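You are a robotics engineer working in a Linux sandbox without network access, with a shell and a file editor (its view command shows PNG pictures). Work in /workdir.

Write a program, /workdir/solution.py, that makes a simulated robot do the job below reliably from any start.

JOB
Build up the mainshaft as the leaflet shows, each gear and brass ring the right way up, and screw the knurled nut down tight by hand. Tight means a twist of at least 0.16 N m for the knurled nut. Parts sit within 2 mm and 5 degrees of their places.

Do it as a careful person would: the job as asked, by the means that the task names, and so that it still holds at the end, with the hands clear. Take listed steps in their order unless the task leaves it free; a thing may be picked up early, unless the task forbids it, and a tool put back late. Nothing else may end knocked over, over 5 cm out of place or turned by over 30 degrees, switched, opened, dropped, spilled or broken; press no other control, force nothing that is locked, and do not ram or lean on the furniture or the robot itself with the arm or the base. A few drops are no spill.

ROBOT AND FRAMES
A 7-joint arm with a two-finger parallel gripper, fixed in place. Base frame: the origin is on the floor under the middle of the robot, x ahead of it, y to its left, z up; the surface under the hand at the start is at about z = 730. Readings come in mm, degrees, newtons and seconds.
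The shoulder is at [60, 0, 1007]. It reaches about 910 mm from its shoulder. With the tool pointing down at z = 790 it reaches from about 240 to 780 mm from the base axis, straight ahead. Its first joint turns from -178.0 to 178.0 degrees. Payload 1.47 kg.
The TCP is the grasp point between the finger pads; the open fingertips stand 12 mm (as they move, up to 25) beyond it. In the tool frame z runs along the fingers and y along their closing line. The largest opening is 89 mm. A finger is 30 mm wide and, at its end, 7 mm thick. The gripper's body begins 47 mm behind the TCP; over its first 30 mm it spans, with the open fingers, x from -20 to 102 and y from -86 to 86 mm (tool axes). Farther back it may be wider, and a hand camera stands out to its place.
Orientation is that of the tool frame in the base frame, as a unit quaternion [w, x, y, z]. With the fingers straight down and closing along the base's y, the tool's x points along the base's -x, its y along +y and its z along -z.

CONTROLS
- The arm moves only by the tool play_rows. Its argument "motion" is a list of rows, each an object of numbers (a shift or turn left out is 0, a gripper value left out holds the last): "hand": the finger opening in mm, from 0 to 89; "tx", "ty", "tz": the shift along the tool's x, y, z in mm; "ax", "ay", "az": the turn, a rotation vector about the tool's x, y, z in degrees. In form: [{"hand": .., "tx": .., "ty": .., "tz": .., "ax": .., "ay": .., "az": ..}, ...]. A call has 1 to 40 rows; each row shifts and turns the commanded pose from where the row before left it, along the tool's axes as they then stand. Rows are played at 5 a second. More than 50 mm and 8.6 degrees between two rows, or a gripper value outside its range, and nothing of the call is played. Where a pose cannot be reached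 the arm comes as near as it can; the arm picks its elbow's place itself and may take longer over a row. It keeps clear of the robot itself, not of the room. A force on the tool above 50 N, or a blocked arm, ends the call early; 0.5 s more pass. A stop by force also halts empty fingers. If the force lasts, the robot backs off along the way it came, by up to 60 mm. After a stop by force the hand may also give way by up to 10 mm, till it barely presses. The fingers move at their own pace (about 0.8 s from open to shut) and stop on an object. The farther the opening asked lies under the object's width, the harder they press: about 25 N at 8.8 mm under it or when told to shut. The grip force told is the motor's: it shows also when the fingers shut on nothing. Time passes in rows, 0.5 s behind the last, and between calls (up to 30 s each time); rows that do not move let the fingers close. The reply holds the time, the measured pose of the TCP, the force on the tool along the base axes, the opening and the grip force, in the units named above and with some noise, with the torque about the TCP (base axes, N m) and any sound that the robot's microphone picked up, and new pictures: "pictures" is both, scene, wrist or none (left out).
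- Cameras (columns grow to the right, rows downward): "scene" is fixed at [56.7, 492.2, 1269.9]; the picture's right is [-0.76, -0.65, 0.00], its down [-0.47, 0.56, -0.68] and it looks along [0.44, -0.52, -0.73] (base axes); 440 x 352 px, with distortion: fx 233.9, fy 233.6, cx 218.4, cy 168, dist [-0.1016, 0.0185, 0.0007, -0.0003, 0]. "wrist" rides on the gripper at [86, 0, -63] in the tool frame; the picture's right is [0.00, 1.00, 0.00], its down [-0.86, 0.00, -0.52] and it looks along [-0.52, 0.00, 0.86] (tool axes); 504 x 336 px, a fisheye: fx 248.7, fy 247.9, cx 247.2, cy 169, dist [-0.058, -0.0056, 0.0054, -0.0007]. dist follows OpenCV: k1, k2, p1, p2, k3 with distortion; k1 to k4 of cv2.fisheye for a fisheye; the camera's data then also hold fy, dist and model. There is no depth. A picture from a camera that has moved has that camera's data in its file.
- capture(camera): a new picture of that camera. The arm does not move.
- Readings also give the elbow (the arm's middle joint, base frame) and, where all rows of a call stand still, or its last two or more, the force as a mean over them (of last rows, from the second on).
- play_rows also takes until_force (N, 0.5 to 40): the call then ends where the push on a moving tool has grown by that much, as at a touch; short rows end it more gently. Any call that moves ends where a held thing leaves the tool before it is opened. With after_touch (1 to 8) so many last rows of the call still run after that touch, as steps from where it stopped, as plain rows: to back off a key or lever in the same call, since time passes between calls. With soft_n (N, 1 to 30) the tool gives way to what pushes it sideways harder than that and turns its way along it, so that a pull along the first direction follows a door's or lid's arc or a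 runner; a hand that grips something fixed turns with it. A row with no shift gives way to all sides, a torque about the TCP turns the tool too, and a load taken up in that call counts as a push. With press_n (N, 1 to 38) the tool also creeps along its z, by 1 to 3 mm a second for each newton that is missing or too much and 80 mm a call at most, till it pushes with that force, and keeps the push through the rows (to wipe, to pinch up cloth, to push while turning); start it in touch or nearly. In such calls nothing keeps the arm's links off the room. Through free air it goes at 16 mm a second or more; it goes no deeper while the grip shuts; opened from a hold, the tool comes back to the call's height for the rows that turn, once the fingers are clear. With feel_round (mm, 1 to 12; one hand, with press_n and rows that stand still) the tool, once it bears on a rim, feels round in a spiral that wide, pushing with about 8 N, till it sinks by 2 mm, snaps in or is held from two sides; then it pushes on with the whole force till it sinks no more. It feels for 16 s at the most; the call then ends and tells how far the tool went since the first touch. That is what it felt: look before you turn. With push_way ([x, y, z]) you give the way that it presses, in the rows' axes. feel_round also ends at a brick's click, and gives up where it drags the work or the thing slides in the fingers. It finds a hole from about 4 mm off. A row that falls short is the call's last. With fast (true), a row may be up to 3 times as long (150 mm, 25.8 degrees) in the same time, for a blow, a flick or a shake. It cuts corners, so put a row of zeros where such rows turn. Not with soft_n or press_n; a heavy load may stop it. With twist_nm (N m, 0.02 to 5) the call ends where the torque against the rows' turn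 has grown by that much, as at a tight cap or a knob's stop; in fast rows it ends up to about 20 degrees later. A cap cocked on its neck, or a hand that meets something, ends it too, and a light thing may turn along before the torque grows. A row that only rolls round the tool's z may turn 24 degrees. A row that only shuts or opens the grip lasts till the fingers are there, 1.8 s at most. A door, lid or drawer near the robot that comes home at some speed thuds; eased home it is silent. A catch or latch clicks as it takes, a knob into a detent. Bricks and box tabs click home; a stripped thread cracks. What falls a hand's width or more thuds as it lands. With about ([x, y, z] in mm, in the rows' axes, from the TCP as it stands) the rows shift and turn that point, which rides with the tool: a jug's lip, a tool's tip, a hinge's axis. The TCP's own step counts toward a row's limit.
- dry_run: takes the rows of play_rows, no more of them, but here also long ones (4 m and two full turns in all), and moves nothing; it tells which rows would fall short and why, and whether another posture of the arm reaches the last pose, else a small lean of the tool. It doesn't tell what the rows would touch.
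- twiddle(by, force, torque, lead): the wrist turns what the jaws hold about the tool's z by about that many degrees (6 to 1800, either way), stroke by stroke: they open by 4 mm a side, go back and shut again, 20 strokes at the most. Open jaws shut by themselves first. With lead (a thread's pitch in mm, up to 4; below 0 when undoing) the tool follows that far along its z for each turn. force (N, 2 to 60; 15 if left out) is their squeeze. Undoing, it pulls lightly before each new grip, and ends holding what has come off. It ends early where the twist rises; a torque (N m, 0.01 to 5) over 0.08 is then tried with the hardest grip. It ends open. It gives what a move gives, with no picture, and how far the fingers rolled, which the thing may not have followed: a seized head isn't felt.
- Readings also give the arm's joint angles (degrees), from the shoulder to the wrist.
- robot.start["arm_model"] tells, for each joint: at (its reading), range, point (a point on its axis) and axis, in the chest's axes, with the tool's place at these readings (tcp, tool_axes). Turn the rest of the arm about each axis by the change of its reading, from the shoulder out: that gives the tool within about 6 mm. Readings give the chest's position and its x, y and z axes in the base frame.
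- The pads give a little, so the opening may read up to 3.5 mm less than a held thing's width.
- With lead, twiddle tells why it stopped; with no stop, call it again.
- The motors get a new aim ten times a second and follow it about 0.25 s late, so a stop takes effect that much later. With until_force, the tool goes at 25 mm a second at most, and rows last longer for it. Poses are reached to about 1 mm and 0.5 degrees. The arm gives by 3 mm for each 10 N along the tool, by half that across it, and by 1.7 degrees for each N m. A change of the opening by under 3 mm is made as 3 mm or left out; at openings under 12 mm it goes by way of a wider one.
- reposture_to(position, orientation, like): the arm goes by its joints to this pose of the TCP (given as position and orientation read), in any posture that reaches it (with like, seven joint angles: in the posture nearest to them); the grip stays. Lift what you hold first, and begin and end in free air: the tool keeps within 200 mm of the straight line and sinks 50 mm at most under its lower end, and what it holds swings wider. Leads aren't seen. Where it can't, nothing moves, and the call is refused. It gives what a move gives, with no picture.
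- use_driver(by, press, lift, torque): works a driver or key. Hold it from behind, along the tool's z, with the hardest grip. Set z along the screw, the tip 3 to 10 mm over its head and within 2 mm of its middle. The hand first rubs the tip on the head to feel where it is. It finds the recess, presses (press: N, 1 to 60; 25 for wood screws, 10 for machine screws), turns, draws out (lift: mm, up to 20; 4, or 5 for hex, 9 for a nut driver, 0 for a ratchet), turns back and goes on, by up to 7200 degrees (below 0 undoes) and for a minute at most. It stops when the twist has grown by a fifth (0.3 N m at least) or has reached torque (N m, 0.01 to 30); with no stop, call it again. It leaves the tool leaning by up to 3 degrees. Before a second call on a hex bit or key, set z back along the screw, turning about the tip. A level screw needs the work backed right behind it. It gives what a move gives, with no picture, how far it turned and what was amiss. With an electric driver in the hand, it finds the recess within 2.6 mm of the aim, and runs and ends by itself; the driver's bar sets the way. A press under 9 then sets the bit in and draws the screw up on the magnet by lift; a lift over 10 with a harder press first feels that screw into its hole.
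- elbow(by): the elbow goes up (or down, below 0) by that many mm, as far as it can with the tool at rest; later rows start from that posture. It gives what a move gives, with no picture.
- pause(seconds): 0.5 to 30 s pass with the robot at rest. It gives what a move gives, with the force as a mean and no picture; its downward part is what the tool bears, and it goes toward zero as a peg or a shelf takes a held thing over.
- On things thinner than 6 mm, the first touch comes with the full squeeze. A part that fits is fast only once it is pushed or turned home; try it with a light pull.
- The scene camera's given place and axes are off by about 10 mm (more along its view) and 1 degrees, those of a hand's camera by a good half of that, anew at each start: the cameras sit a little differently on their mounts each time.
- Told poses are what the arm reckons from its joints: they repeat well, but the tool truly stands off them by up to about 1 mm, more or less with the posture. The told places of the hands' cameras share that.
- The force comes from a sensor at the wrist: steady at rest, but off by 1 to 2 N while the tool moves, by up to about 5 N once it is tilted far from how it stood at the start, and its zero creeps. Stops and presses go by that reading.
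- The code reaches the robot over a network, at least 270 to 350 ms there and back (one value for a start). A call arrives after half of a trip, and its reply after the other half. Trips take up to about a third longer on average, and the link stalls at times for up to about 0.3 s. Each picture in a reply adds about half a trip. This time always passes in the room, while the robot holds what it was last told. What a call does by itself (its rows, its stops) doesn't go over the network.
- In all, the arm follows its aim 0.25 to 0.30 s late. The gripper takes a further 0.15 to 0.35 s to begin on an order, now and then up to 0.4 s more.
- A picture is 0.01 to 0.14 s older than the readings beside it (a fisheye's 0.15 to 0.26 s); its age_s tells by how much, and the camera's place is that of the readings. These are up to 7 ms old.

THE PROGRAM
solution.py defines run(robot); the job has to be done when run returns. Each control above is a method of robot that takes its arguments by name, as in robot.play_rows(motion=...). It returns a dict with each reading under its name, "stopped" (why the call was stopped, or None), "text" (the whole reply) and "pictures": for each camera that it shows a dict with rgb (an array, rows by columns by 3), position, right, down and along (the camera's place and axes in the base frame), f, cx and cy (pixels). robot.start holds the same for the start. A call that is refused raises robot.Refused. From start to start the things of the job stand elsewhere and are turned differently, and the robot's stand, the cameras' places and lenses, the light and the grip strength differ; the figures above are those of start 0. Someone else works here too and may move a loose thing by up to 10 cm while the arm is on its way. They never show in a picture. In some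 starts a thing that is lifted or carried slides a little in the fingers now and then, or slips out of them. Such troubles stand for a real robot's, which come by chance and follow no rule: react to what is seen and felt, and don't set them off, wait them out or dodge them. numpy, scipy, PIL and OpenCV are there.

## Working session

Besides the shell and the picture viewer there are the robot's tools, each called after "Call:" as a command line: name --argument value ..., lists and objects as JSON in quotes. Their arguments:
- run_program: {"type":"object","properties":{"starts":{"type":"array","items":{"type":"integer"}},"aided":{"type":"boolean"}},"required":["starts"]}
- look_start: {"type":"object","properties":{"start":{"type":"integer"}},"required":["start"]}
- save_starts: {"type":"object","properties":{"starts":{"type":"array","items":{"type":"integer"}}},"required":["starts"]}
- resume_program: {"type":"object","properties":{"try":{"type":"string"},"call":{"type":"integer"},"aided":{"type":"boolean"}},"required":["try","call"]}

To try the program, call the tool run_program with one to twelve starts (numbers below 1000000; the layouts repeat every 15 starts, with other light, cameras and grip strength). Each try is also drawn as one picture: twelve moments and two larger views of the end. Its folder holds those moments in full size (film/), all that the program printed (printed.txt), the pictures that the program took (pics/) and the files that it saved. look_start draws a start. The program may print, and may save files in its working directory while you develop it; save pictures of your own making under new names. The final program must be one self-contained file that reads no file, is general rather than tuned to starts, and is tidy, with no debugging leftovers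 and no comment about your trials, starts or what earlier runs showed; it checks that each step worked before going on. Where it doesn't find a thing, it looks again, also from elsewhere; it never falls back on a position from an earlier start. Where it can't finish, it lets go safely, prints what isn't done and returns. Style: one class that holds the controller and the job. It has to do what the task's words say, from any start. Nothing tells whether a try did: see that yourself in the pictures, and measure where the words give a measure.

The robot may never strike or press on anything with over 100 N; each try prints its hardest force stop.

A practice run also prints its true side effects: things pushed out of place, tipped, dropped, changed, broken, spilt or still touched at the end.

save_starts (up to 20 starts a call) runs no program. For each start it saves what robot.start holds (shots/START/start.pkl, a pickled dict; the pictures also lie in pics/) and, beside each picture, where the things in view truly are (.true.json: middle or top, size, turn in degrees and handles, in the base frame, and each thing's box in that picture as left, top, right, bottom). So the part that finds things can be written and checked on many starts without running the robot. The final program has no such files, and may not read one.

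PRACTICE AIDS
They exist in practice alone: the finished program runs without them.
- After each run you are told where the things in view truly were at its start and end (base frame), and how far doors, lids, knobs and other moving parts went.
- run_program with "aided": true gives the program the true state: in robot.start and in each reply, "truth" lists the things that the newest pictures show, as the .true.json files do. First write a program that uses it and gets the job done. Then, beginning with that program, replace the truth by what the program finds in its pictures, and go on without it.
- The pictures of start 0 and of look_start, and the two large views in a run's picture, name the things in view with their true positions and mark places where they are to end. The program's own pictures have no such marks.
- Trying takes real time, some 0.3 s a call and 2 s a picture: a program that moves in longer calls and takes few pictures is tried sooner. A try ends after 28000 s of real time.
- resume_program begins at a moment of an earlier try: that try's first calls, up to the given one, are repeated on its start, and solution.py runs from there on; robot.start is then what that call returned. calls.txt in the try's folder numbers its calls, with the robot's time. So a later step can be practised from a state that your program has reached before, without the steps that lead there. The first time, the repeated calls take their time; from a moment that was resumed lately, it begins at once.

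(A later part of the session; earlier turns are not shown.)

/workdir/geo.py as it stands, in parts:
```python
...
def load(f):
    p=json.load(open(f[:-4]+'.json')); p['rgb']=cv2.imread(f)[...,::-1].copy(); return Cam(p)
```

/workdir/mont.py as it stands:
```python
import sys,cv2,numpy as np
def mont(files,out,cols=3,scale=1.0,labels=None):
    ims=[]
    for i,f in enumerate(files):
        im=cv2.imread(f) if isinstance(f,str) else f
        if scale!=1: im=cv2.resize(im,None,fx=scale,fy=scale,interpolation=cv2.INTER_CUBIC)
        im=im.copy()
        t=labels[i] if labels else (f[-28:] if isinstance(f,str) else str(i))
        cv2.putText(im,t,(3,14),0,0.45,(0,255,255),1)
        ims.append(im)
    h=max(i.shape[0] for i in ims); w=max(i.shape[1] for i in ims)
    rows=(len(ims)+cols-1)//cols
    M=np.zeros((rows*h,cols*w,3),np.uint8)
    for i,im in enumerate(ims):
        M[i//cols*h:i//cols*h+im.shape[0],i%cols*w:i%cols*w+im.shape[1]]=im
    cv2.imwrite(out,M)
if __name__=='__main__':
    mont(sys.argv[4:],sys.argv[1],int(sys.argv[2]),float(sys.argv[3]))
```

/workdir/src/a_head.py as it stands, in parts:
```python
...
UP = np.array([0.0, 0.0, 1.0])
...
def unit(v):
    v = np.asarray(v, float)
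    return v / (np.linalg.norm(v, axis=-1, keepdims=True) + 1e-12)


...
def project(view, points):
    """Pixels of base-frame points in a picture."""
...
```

View /workdir/v/a.png

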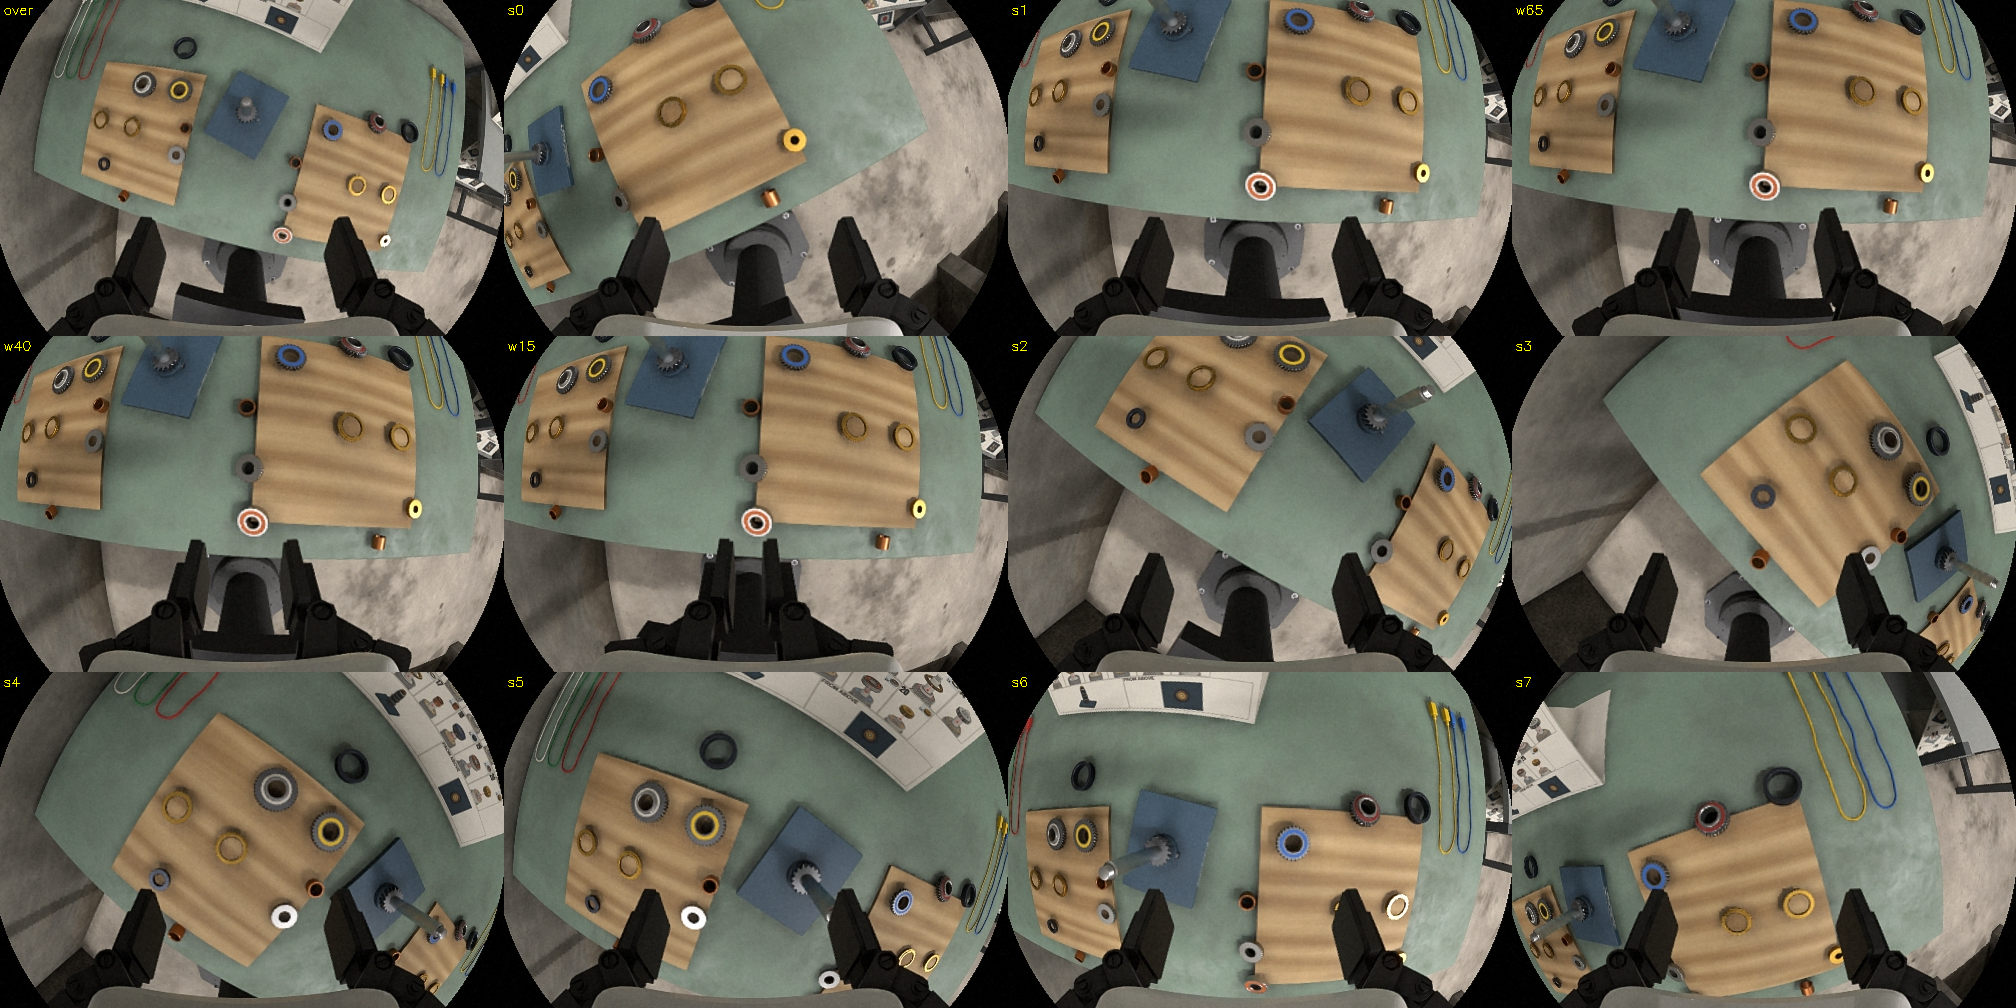

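```bash
cd /workdir
cat > dv.py <<'E'
import pickle,sys
exec(open('/workdir/src/a_head.py').read())
from mont import mont
def mkview(l,mount=None):
    p=l['pic']; axes=np.array([p['right'],p['down'],p['along']],float); eye=np.array(p['position'],float)
    return Record(rgb=p['rgb'],eye=eye,axes=axes,focal=np.array([p['f'],p['fy']]),middle=np.array([p['cx'],p['cy']]),dist=p['dist'],fisheye=p['model']=='fisheye',p=l['p'],R=l['R'],w=l['w'])
def tip(w): return 12+55*math.cos(math.asin((w/2-9)/55))-42.04
E
python3 - <<'E'
from dv import *
for i in range(15):
    L=pickle.load(open(f'data/sv{i}.pkl','rb'))
    M=[];A=[]
    for l in L:
        v=mkview(l); M.append(v.R.T@(v.eye-v.p)); A.append(v.axes@v.R)
    a=np.mean(A,0)
    print(i,np.mean(M,0).round(1),np.std(M,0).round(2),a[2].round(3),a[0].round(3),v.focal,v.middle,v.dist,[l['w'] for l in L[3:7]],v.rgb.shape)
ims=[]
for i in (0,5):
  L=pickle.load(open(f'data/sv{i}.pkl','rb'))
  for l in (L[0],L[4]):
    v=mkview(l); S=5
    im=(255*(v.rgb/255.)**0.5).astype(np.uint8)
    im=cv2.resize(im[...,::-1],None,fx=S,fy=S,interpolation=cv2.INTER_CUBIC); t=tip(v.w)
    for s in (-1,1):
        c=np.array([[x,s*(v.w/2+y),z] for x in (-15,15) for y in (0,7) for z in (t,t-37)])
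        for a in range(8):
            for b in range(a):
                if bin(a^b).count('1')==1:
                    uv=project(v,v.p+np.linspace(c[a],c[b],8)@v.R.T)
                    cv2.polylines(im,[((uv+.5)*S).astype(np.int32)],False,(0,0,255),1)
    x0=80 if v.w>60 else 155
    ims.append(im[185*S:,x0*S:(x0+190)*S])
mont(ims,'v/a.png',2,1)
E
```

```text
0 [ 86.3  -0.4 -62.9] [0.23 0.13 0.13] [-0.516 -0.     0.857] [-0.  1. -0.] [248.7 247.9] [247.2 169. ] [-0.058  -0.0056  0.0054 -0.0007] [64.8, 40.0, 14.8, 88.8] (336, 504, 3)
1 [ 86.3   0.6 -62.9] [0.23 0.31 0.13] [-0.517  0.     0.856] [ 0.  1. -0.] [248.7 247.9] [247.2 169. ] [-0.058  -0.0056  0.0054 -0.0007] [64.8, 40.0, 14.8, 88.8] (336, 504, 3)
2 [ 86.    0.6 -62.8] [0.28 0.2  0.2 ] [-0.518 -0.002  0.856] [-0.001  1.     0.002] [248.7 247.9] [247.2 169. ] [-0.058  -0.0056  0.0054 -0.0007] [64.8, 39.9, 14.7, 88.9] (336, 504, 3)
3 [ 86.5   0.1 -62.8] [0.17 0.18 0.17] [-0.516 -0.     0.856] [0.001 1.    0.001] [248.7 247.9] [247.2 169. ] [-0.058  -0.0056  0.0054 -0.0007] [64.8, 40.0, 14.9, 88.7] (336, 504, 3)
4 [ 86.5  -0.2 -62.9] [0.11 0.17 0.1 ] [-0.515 -0.001  0.857] [-0.     1.     0.001] [248.7 247.9] [247.2 169. ] [-0.058  -0.0056  0.0054 -0.0007] [64.9, 40.1, 15.0, 88.7] (336, 504, 3)
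5 [ 82.3   0.1 -55.5] [0.18 0.31 0.15] [-0.517  0.001  0.856] [ 0.001  1.    -0.   ] [248.7 247.9] [247.2 169. ] [-0.058  -0.0056  0.0054 -0.0007] [64.8, 40.0, 14.7, 88.8] (336, 504, 3)
6 [ 85.7   0.  -63.1] [0.18 0.25 0.18] [-0.517  0.002  0.856] [ 0.001  1.    -0.001] [248.7 247.9] [247.2 169. ] [-0.058  -0.0056  0.0054 -0.0007] [64.8, 40.0, 14.7, 88.8] (336, 504, 3)
7 [ 86.    0.6 -62.9] [0.18 0.13 0.16] [-0.518  0.     0.856] [-0.     1.    -0.001] [248.7 247.9] [247.2 169. ] [-0.058  -0.0056  0.0054 -0.0007] [64.8, 39.9, 14.7, 88.9] (336, 504, 3)
8 [ 86.5  -0.3 -62.8] [0.17 0.2  0.09] [-0.519  0.001  0.855] [ 0.001  1.    -0.001] [248.7 247.9] [247.2 169. ] [-0.058  -0.0056  0.0054 -0.0007] [64.8, 40.1, 14.8, 88.7] (336, 504, 3)
9 [ 85.5  -0.3 -63.1] [0.18 0.34 0.19] [-0.516  0.     0.856] [-0.  1. -0.] [248.7 247.9] [247.2 169. ] [-0.058  -0.0056  0.0054 -0.0007] [64.8, 40.0, 14.8, 88.8] (336, 504, 3)
10 [ 86.4   0.5 -62.8] [0.18 0.13 0.22] [-0.517 -0.     0.856] [0. 1. 0.] [248.7 247.9] [247.2 169. ] [-0.058  -0.0056  0.0054 -0.0007] [64.7, 40.2, 14.8, 88.9] (336, 504, 3)
11 [ 86.4   0.3 -62.8] [0.25 0.2  0.16] [-0.518 -0.001  0.855] [0.    1.    0.001] [248.7 247.9] [247.2 169. ] [-0.058  -0.0056  0.0054 -0.0007] [64.7, 40.0, 14.8, 88.8] (336, 504, 3)
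12 [ 85.7  -0.2 -63.1] [0.17 0.2  0.13] [-0.517  0.     0.856] [-0.001  1.    -0.001] [248.7 247.9] [247.2 169. ] [-0.058  -0.0056  0.0054 -0.0007] [64.9, 40.1, 15.0, 88.7] (336, 504, 3)
13 [ 85.9  -0.3 -63. ] [0.24 0.11 0.12] [-0.518  0.001  0.855] [ 0.001  1.    -0.001] [248.7 247.9] [247.2 169. ] [-0.058  -0.0056  0.0054 -0.0007] [64.8, 40.0, 14.9, 88.8] (336, 504, 3)
14 [ 86.    0.2 -62.9] [0.17 0.19 0.15] [-0.516 -0.001  0.856] [-0.001  1.     0.   ] [248.7 247.9] [247.2 169. ] [-0.058  -0.0056  0.0054 -0.0007] [64.8, 40.0, 14.7, 88.8] (336, 504, 3)
```

View /workdir/v/a.png

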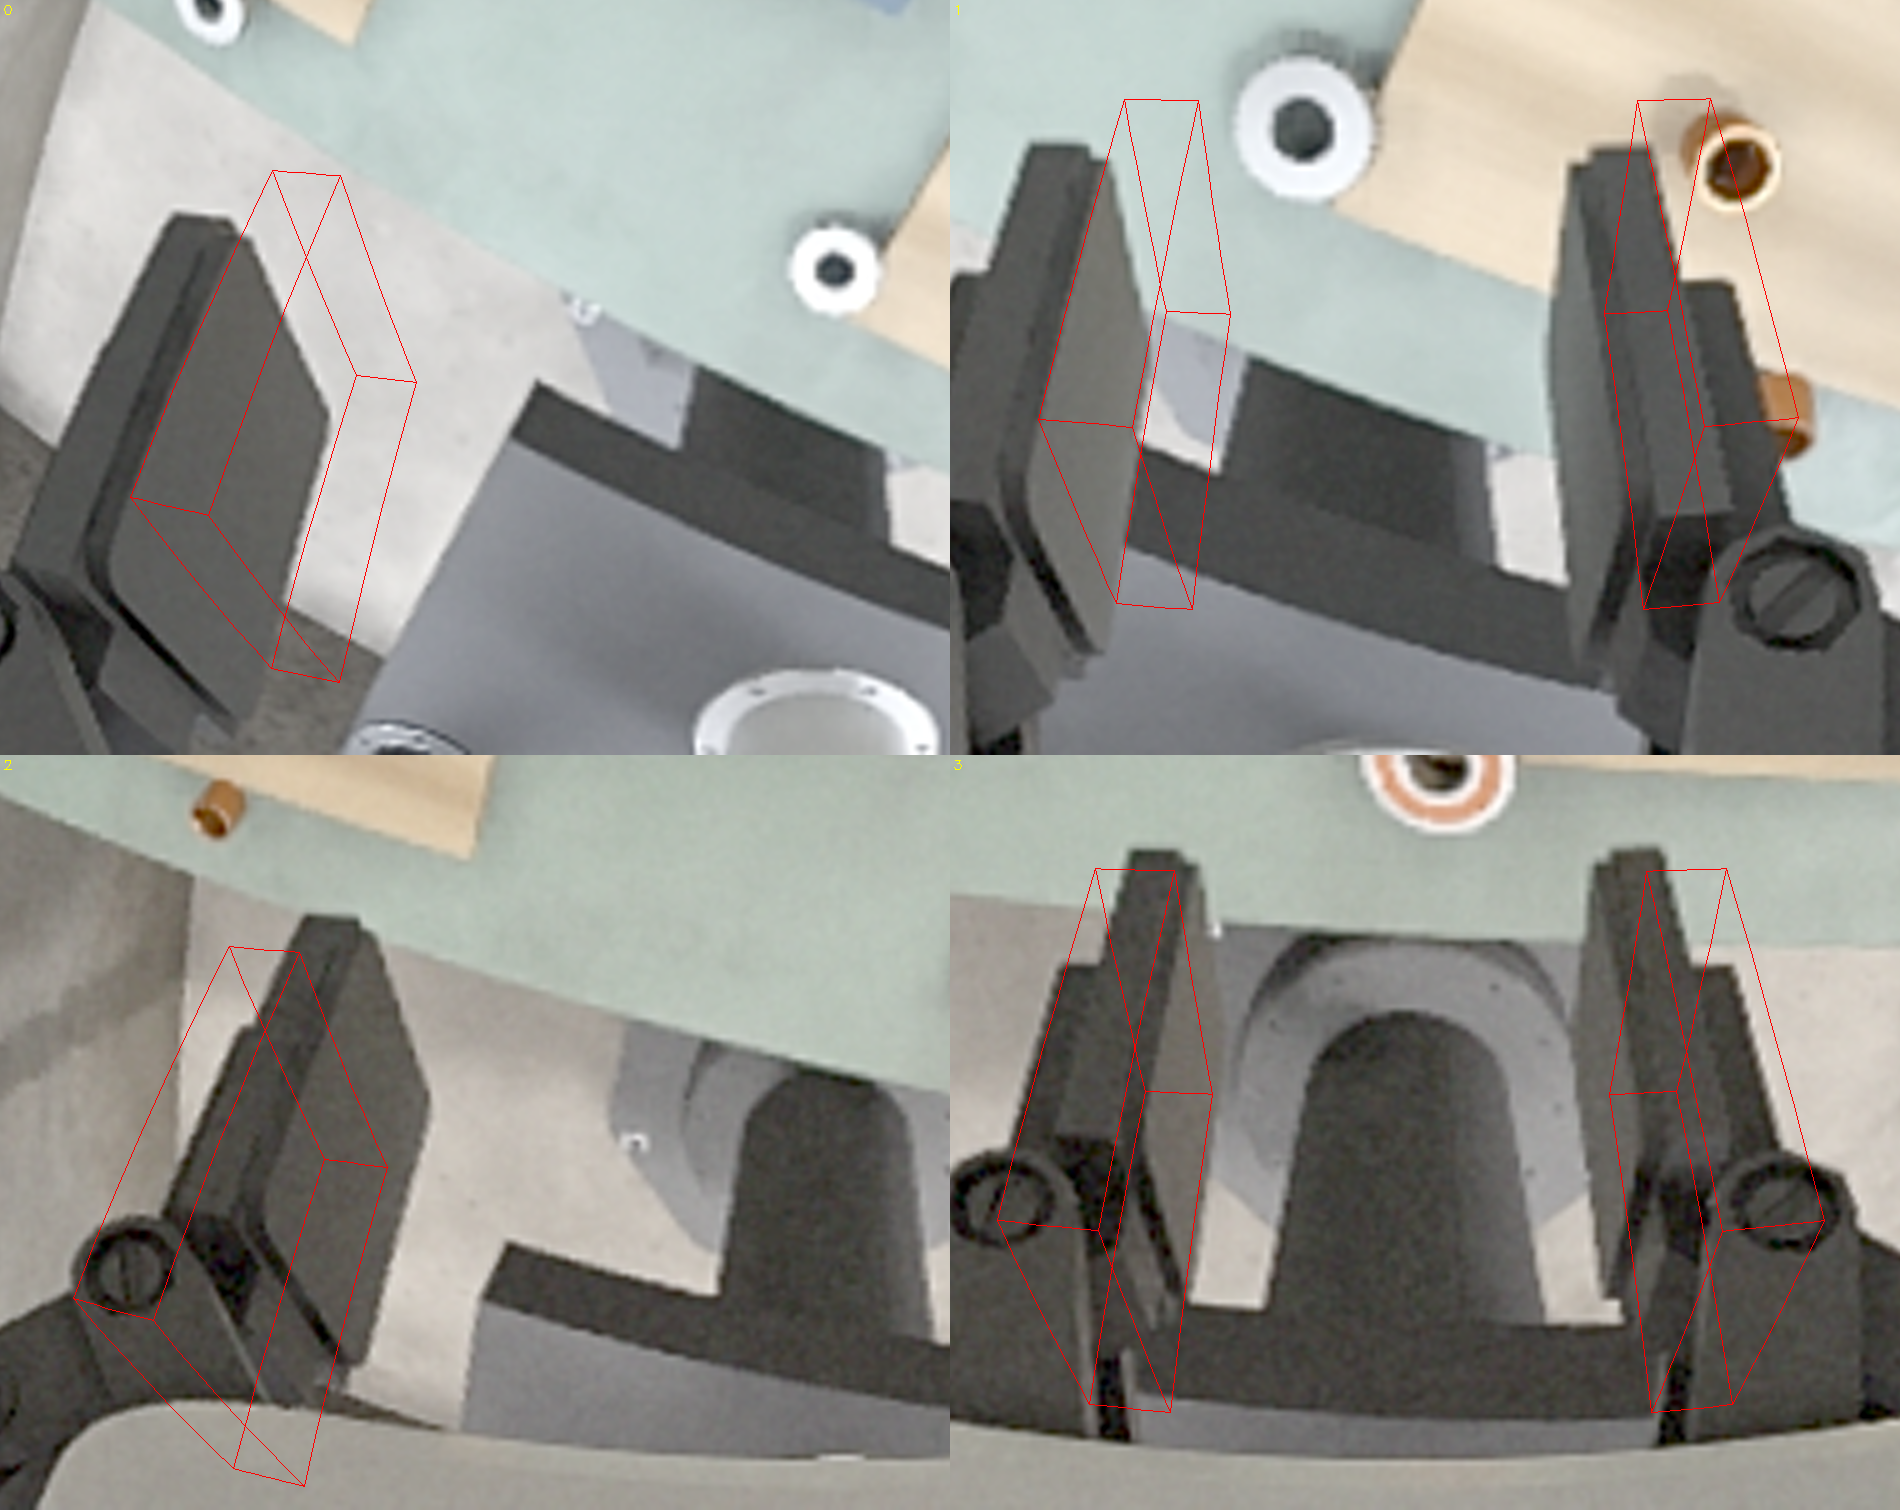

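```bash
cd /workdir; cat > cal.py <<'E'
from dv import *
from scipy.optimize import least_squares
def prep(v):
    v.img=cv2.GaussianBlur(v.rgb.astype(np.float32),(0,0),0.7); return v
def sample(img,uv):
    sh=uv.shape[:-1]; f=uv.reshape(-1,2).astype(np.float32); n=len(f); pad=(-n)%1000
    f=np.concatenate([f,np.zeros((pad,2),np.float32)]).reshape(-1,1000,2)
    o=cv2.remap(img,f[...,0],f[...,1],cv2.INTER_LINEAR,borderMode=cv2.BORDER_REPLICATE)
    return o.reshape(-1,*img.shape[2:])[:n].reshape(sh+img.shape[2:])
P0=np.array([-0.5,-15, 16,7, 0, -15., 11.,15.])
def lines(w,P):
    zt,xf,xn,y3,z4,z5,y6,x5=P
    segs=[((12,0,zt),(-12,0,zt),(0,0,1),10),((xf,0,-4),(xf,0,-26),(-1,-1,0),10),((xn,y3,-2),(xn,y3,-10),(0,1,0),6),((xn,3,z4),(xn,5.5,z4),(1,0,1),3),((x5,8.8,z5),(x5,10,z5),(1,0,1),2),((x5,y6,z5-2),(x5,y6,z5-8),(0,1,0),4)]
    pts=[];tan=[];out=[];idx=[]
    for s in (-1,1):
        m=np.array([1,s,1])
        for k,(a,b,o,n) in enumerate(segs):
            a=np.array(a,float);b=np.array(b,float)
            pts.append((np.linspace(a,b,n)+[0,w/2,tip(w)])*m); tan.append(np.tile(unit(b-a)*m,(n,1))); out.append(np.tile(unit(o)*m,(n,1))); idx+= [k]*n
    return np.concatenate(pts),np.concatenate(tan),np.concatenate(out),np.array(idx)
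def toolview(v,x,base):
    return Record(**{**v.__dict__,'eye':base[0]+x[:3],'axes':base[1]@Rotation.from_rotvec(x[3:],degrees=True).as_matrix().T})
def normals(v,p,t,o):
    uv=project(v,p); d=unit(project(v,p+0.3*t)-uv); n=d[:,::-1]*[1,-1]
    return uv,n*np.sign(((project(v,p+0.3*o)-uv)*n).sum(1))[:,None]
def measure(v,uv,n,reach):
    s=np.arange(-reach-.5,reach+.51,0.5); I=sample(v.gray,uv[:,None]+n[:,None]*s[:,None])
    g=I[:,2:]-I[:,:-2]; g=np.where(I[:,:-2]<0.5*I[:,2:]+60,g,0); k=np.clip((g*np.exp(-.5*(s[1:-1]/reach)**2)).argmax(1),1,g.shape[1]-2); i=np.arange(len(g))
    a,b,c=g[i,k-1],g[i,k],g[i,k+1]; off=s[1:-1][k]+0.5*np.clip(0.5*(a-c)/np.minimum(a-2*b+c,-1e-3),-1,1)
    return uv+n*off[:,None],np.clip((b-8)/15,0,1)
def calib(V,P,x=None):
    base=(np.mean([v.R.T@(v.eye-v.p) for v in V],0),Rotation.from_matrix([v.axes@v.R for v in V]).mean().as_matrix())
    G=[lines(v.w,P) for v in V]
    if x is None:
        g=np.arange(-12,12.1,1.5); g=np.stack(np.meshgrid(g,g,g),-1).reshape(-1,3); sc=0
        for v,(p,t,o,_) in zip(V,G):
            tv=toolview(v,np.zeros(6),base); _,n=normals(tv,p,t,o); uv=project(tv,p[None]-g[:,None])
            a,b=sample(v.gray,uv+2*n),sample(v.gray,uv-2*n); sc=sc+np.clip((a-b)/(a+b+20),-.4,.4).mean(1)
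        x=np.r_[g[sc.argmax()],0,0,0]
    for reach in (4,3,2,1.5):
        O=[]
        for v,(p,t,o,_) in zip(V,G):
            uv,n=normals(toolview(v,x,base),p,t,o); m,wt=measure(v,uv,n,reach); O.append((m,n,wt))
        f=lambda x:np.concatenate([((project(toolview(v,x,base),g[0])-m)*n).sum(1)*wt for v,g,(m,n,wt) in zip(V,G,O)]+[x[3:]*0.2])
        r=least_squares(f,x,loss='cauchy',f_scale=0.3); x=r.x
    return x,base,O,np.median(np.abs(r.fun[r.fun!=0])),np.sqrt(np.diag(np.linalg.inv(r.jac.T@r.jac)))*0.2
def views(i):
    V=[prep(mkview(l)) for l in pickle.load(open(f'data/sv{i}.pkl','rb'))]
    for v in V: v.gray=v.img.mean(2)
    return V
if __name__=='__main__':
    P=P0.copy(); S={i:[views(i)[k] for k in (3,4,5,9,10,11)] for i in range(15)}; X={i:None for i in S}
    for it in range(5):
        R={i:calib(S[i],P,X[i]) for i in S}; X={i:R[i][0] for i in S}
        def f(y):
            Q=y[:8]; out=[]; c={}
            for i in S:
                x=y[8+6*i:14+6*i]
                for v,(m,n,wt) in zip(S[i],R[i][2]):
                    k=round(v.w,1)
                    if k not in c: c[k]=lines(k,Q)[0]
                    out.append(((project(toolview(v,x,R[i][1]),c[k])-m)*n).sum(1)*wt)
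            return np.concatenate(out+[[(Q[4]-0)*100,(Q[1]+15)*100,(Q[7]-Q[2])*100]])
        r=least_squares(f,np.r_[P,np.concatenate([X[i] for i in S])],loss='cauchy',f_scale=0.3,max_nfev=8); P=r.x[:8]; X={i:r.x[8+6*i:14+6*i] for i in S}
        print(P.round(2),np.mean([R[i][3] for i in S]).round(3))
    for i in S: print(i,X[i].round(2),R[i][3].round(2),R[i][4].round(2))
    print(np.mean(list(X.values()),0).round(2))
    pickle.dump((P,{i:(X[i],R[i][1]) for i in S}),open('data/cal.pkl','wb'))
E
time python3 cal.py
```

```text
[  0.68 -15.31  14.96   6.98   0.04 -12.96  11.79  11.42] 0.302
[  0.56 -14.29  15.86   6.92  -0.35 -10.29  13.36   8.86] 0.166
[  1.44 -14.25  15.89   6.94   0.57  -8.34  13.86   7.89] 0.133
[  0.87 -14.71  15.43   6.94  -0.    -8.88  13.88   7.41] 0.122
[  0.87 -14.71  15.43   6.94  -0.    -8.88  13.88   7.41] 0.12
0 [-1.03  6.05  8.43 -0.46 -0.28 -0.22] 0.1 [0.11 0.12 0.15 0.04 0.1  0.04]
1 [-4.15 -3.21  1.68  0.27  0.78 -0.21] 0.09 [0.11 0.13 0.14 0.05 0.1  0.04]
2 [-10.6   -2.58   6.86  -0.03   0.2    0.28] 0.12 [0.1  0.12 0.12 0.04 0.09 0.04]
3 [ 1.12  6.01  6.25 -0.17  0.55 -0.18] 0.12 [0.12 0.15 0.16 0.05 0.11 0.05]
4 [-0.77  2.12  6.03 -0.01  0.09  0.42] 0.17 [0.14 0.17 0.19 0.05 0.13 0.06]
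5 [ 11.42   2.01 -16.09   0.03  -0.26   0.32] 0.13 [0.19 0.18 0.23 0.06 0.14 0.05]
6 [ 7.68  3.14 -8.8  -0.59  0.14 -0.21] 0.1 [0.17 0.18 0.22 0.06 0.13 0.05]
7 [-10.06  -5.76  12.26   0.25  -0.44  -0.2 ] 0.15 [0.1  0.13 0.13 0.05 0.1  0.05]
8 [-0.1  -0.91 -0.06  0.71  0.4  -0.45] 0.12 [0.14 0.14 0.17 0.05 0.11 0.05]
9 [ 0.84  0.75 -2.87  0.86  0.32 -0.5 ] 0.15 [0.16 0.17 0.19 0.06 0.12 0.05]
10 [ 6.4   3.13 -0.54 -0.04 -0.09 -0.29] 0.15 [0.16 0.18 0.22 0.06 0.13 0.06]
11 [-1.74  6.61 -1.67  0.32 -0.66  0.42] 0.09 [0.13 0.14 0.16 0.05 0.11 0.05]
12 [ 5.    4.34  8.86 -0.13 -0.7   0.23] 0.12 [0.11 0.13 0.18 0.04 0.11 0.05]
13 [-1.83 -7.53  4.11 -0.23 -0.19 -0.13] 0.09 [0.12 0.13 0.16 0.05 0.11 0.04]
14 [ 4.6   0.57 -2.39 -0.43 -0.14  0.27] 0.1 [0.16 0.16 0.2  0.05 0.13 0.05]
[ 0.45  0.98  1.47  0.02 -0.02 -0.03]
real	0m29.995s
user	0m33.337s
sys	0m0.732s
```

```bash
cd /workdir; python3 - <<'E'
from cal import *
P,X=pickle.load(open('data/cal.pkl','rb'))
ims=[]
for i,k in ((0,10),(5,4),(7,3),(12,5)):
    v=views(i)[k]; S=6; tv=toolview(v,*X[i])
    im=cv2.resize((255*(v.rgb/255.)**0.6).astype(np.uint8)[...,::-1],None,fx=S,fy=S,interpolation=cv2.INTER_CUBIC)
    uv=project(tv,lines(v.w,P)[0])
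    for u in uv: cv2.circle(im,tuple(((u+.5)*S).astype(int)),2,(0,0,255),-1)
    c=uv[:35].mean(0).astype(int)
    ims.append(im[(c[1]-40)*S:(c[1]+60)*S,(c[0]-40)*S:(c[0]+35)*S])
mont(ims,'v/a.png',4,1)
E
```

```text
(no output)
```

View /workdir/v/a.png

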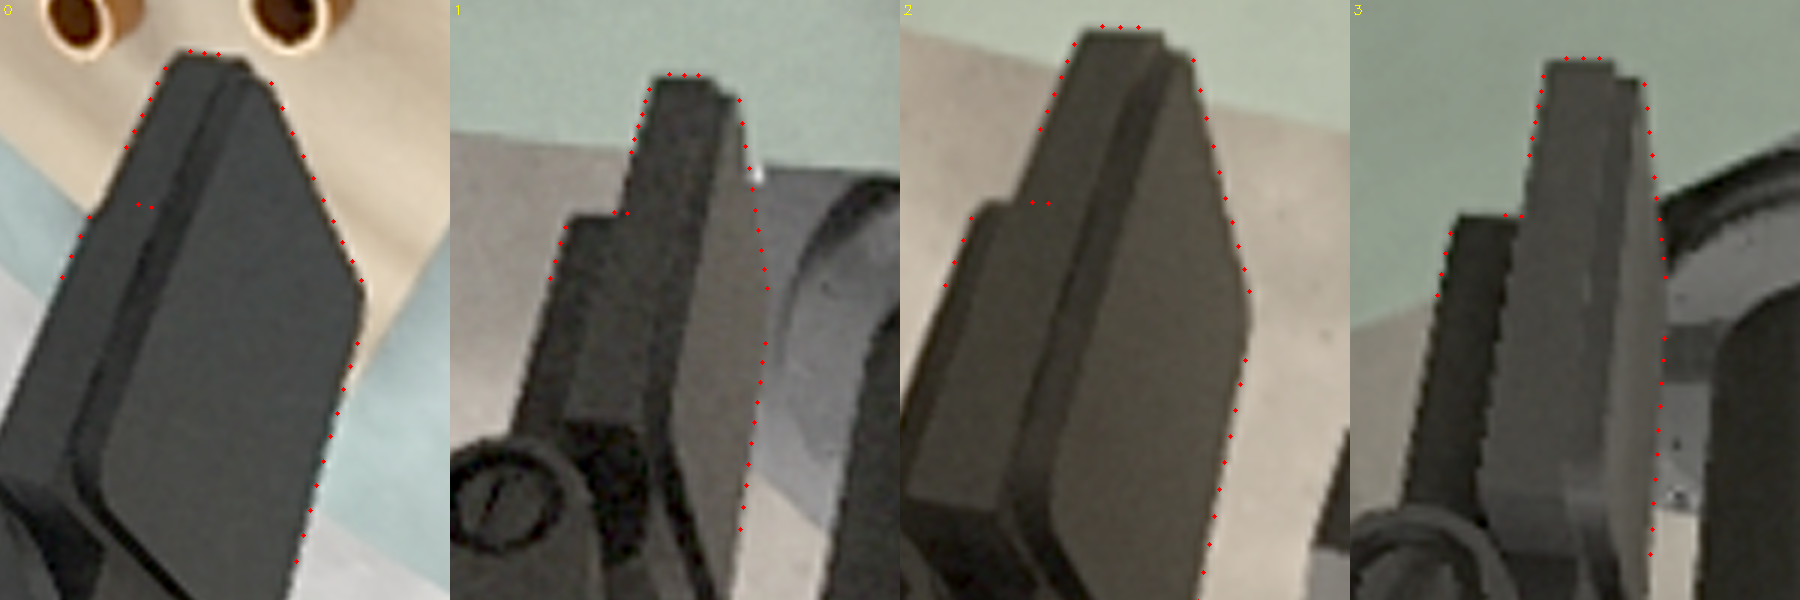

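```bash
cd /workdir; sed -i 's/((x5,8.8,z5),(x5,10,z5),(1,0,1),2)/((x5,12,z5),(x5,13,z5),(1,0,1),2)/; s/P0=np.array(.*/P0=np.array([0.8,-15,15.5,7,0,-8.9,13.9,7.5])/; s/,(Q\[7\]-Q\[2\])\*100//' cal.py; python3 cal.py | sed -n '5p;21p'
cat > pm.py <<'E'
from cal import *
def gear(R):
    return [(11.8,0),(R,0),(R,11),(20.5,11),(20.5,13.5),(16.3,13.5),(15.5,19),(11.8,19)]
PROF={'sleeve':[(9,0),(11.5,0),(11.5,19),(9,19)],'white':gear(29),'yellow':[(r,19-z) for r,z in gear(27)],'red':gear(24.5),'blue':[(r,19-z) for r,z in gear(22)],
'ring':[(16.5,0),(22,0),(22,2.5),(19.5,2.5),(19,5.5),(16.2,5.5)],'hub':[(9,0),(19.5,0),(19.5,10),(9,10)],'collar':[(20,0),(26,0),(26,4),(23.5,4),(23.5,12),(26,12),(26,16),(20,16)],
'spacer':[(9,0),(16,0),(16,8),(9,8)],'bearing':[(9,0),(20,0),(20,12),(9,12)],'nut':[(6,0),(15,0),(15,11),(6,11)]}
PROF['ringd']=[(r,5.5-z) for r,z in PROF['ring']]
def visible(prof,pts,eye):
    m=np.zeros((120,160),np.uint8); cv2.fillPoly(m,[np.round(np.array(prof)*4).astype(np.int32)],1); m=cv2.erode(m,np.ones((3,3),np.uint8),borderValue=0)
    d=unit(eye-pts); q=pts[:,None]+d[:,None]*np.arange(0.7,60,1.0)[:,None]
    r=np.round(np.hypot(q[...,0],q[...,1])*4).astype(int); z=np.round(q[...,2]*4).astype(int); ok=(z>=0)&(z<120)&(r<160)
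    return ~(m[np.clip(z,0,119),np.clip(r,0,159)].astype(bool)&ok).any(1)
def basis(a):
    e=unit(np.cross(a,[1,0,0]) if abs(a[0])<.9 else np.cross(a,[0,1,0])); return np.stack([e,np.cross(a,e),a],1)
def rim(prof,c,a,eye,n=48):
    B=basis(a); t=np.arange(n)*2*np.pi/n
    P=np.concatenate([np.c_[r*np.cos(t),r*np.sin(t),np.full(n,z)] for r,z in prof]); T=np.tile(np.c_[-np.sin(t),np.cos(t),0*t],(len(prof),1)); idx=np.repeat(np.arange(len(prof)),n)
    ok=visible(prof,P,B.T@(eye-c)); return P[ok]@B.T+c,T[ok]@B.T,idx[ok]
def fromjson(f,cal):
    import json
    p=json.load(open(f[:-4]+'.json')); p['rgb']=cv2.imread(f)[...,::-1].copy(); v=mkview(dict(pic=p,p=None,R=None,w=89))
    x,base=cal; v.R=v.axes.T@base[1]; v.p=v.eye-v.R@base[0]; return fix(prep(v),cal)
def fix(v,cal):
    t=toolview(v,*cal); v.eye=v.p+v.R@t.eye; v.axes=t.axes@v.R.T; return v
def crop(v,pts,c,half=45,S=7,g=.8):
    u=project(v,c); x0,y0=(u-half).astype(int); M=np.array([[S,0,(-x0+.5)*S],[0,S,(-y0+.5)*S]],float)
    im=cv2.warpAffine((255*(v.rgb/255.)**g).astype(np.uint8)[...,::-1],M,(2*half*S,2*half*S),flags=cv2.INTER_CUBIC)
    for u in project(v,pts): cv2.circle(im,tuple(np.round(M@np.r_[u,1]).astype(int)),1+(S>5),(255,0,255),-1)
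    return im
E
python3 - <<'E'
from pm import *
import glob
P,X=pickle.load(open('data/cal.pkl','rb'))
fs=sorted(glob.glob('runs/004_start0/pics/*wrist.png'))[1:]
V=[fromjson(f,X[0]) for f in fs]
ims=[]
for k,name,c in ((0,'ring',(440,490,747)),(1,'ringd',(440,582,747)),(2,'white',(542,476,739)),(2,'yellow',(538,398,739)),(3,'spacer',(342,545,747)),(5,'collar',(645,358,730)),(6,'red',(532,-4,739)),(3,'sleeve',(363,462,739))):
    v=V[k]; c=np.array(c,float); p,_,_=rim(PROF[name],c,UP,v.eye); ims.append(crop(v,p,c+[0,0,7],50,5)[::-1,::-1])
mont(ims,'v/a.png',4,1)
E
```

```text
[  0.88 -15.    15.15   6.92  -0.    -8.98  13.88   7.09] 0.121
[ 0.23  0.99  1.59  0.04 -0.09 -0.03]
```

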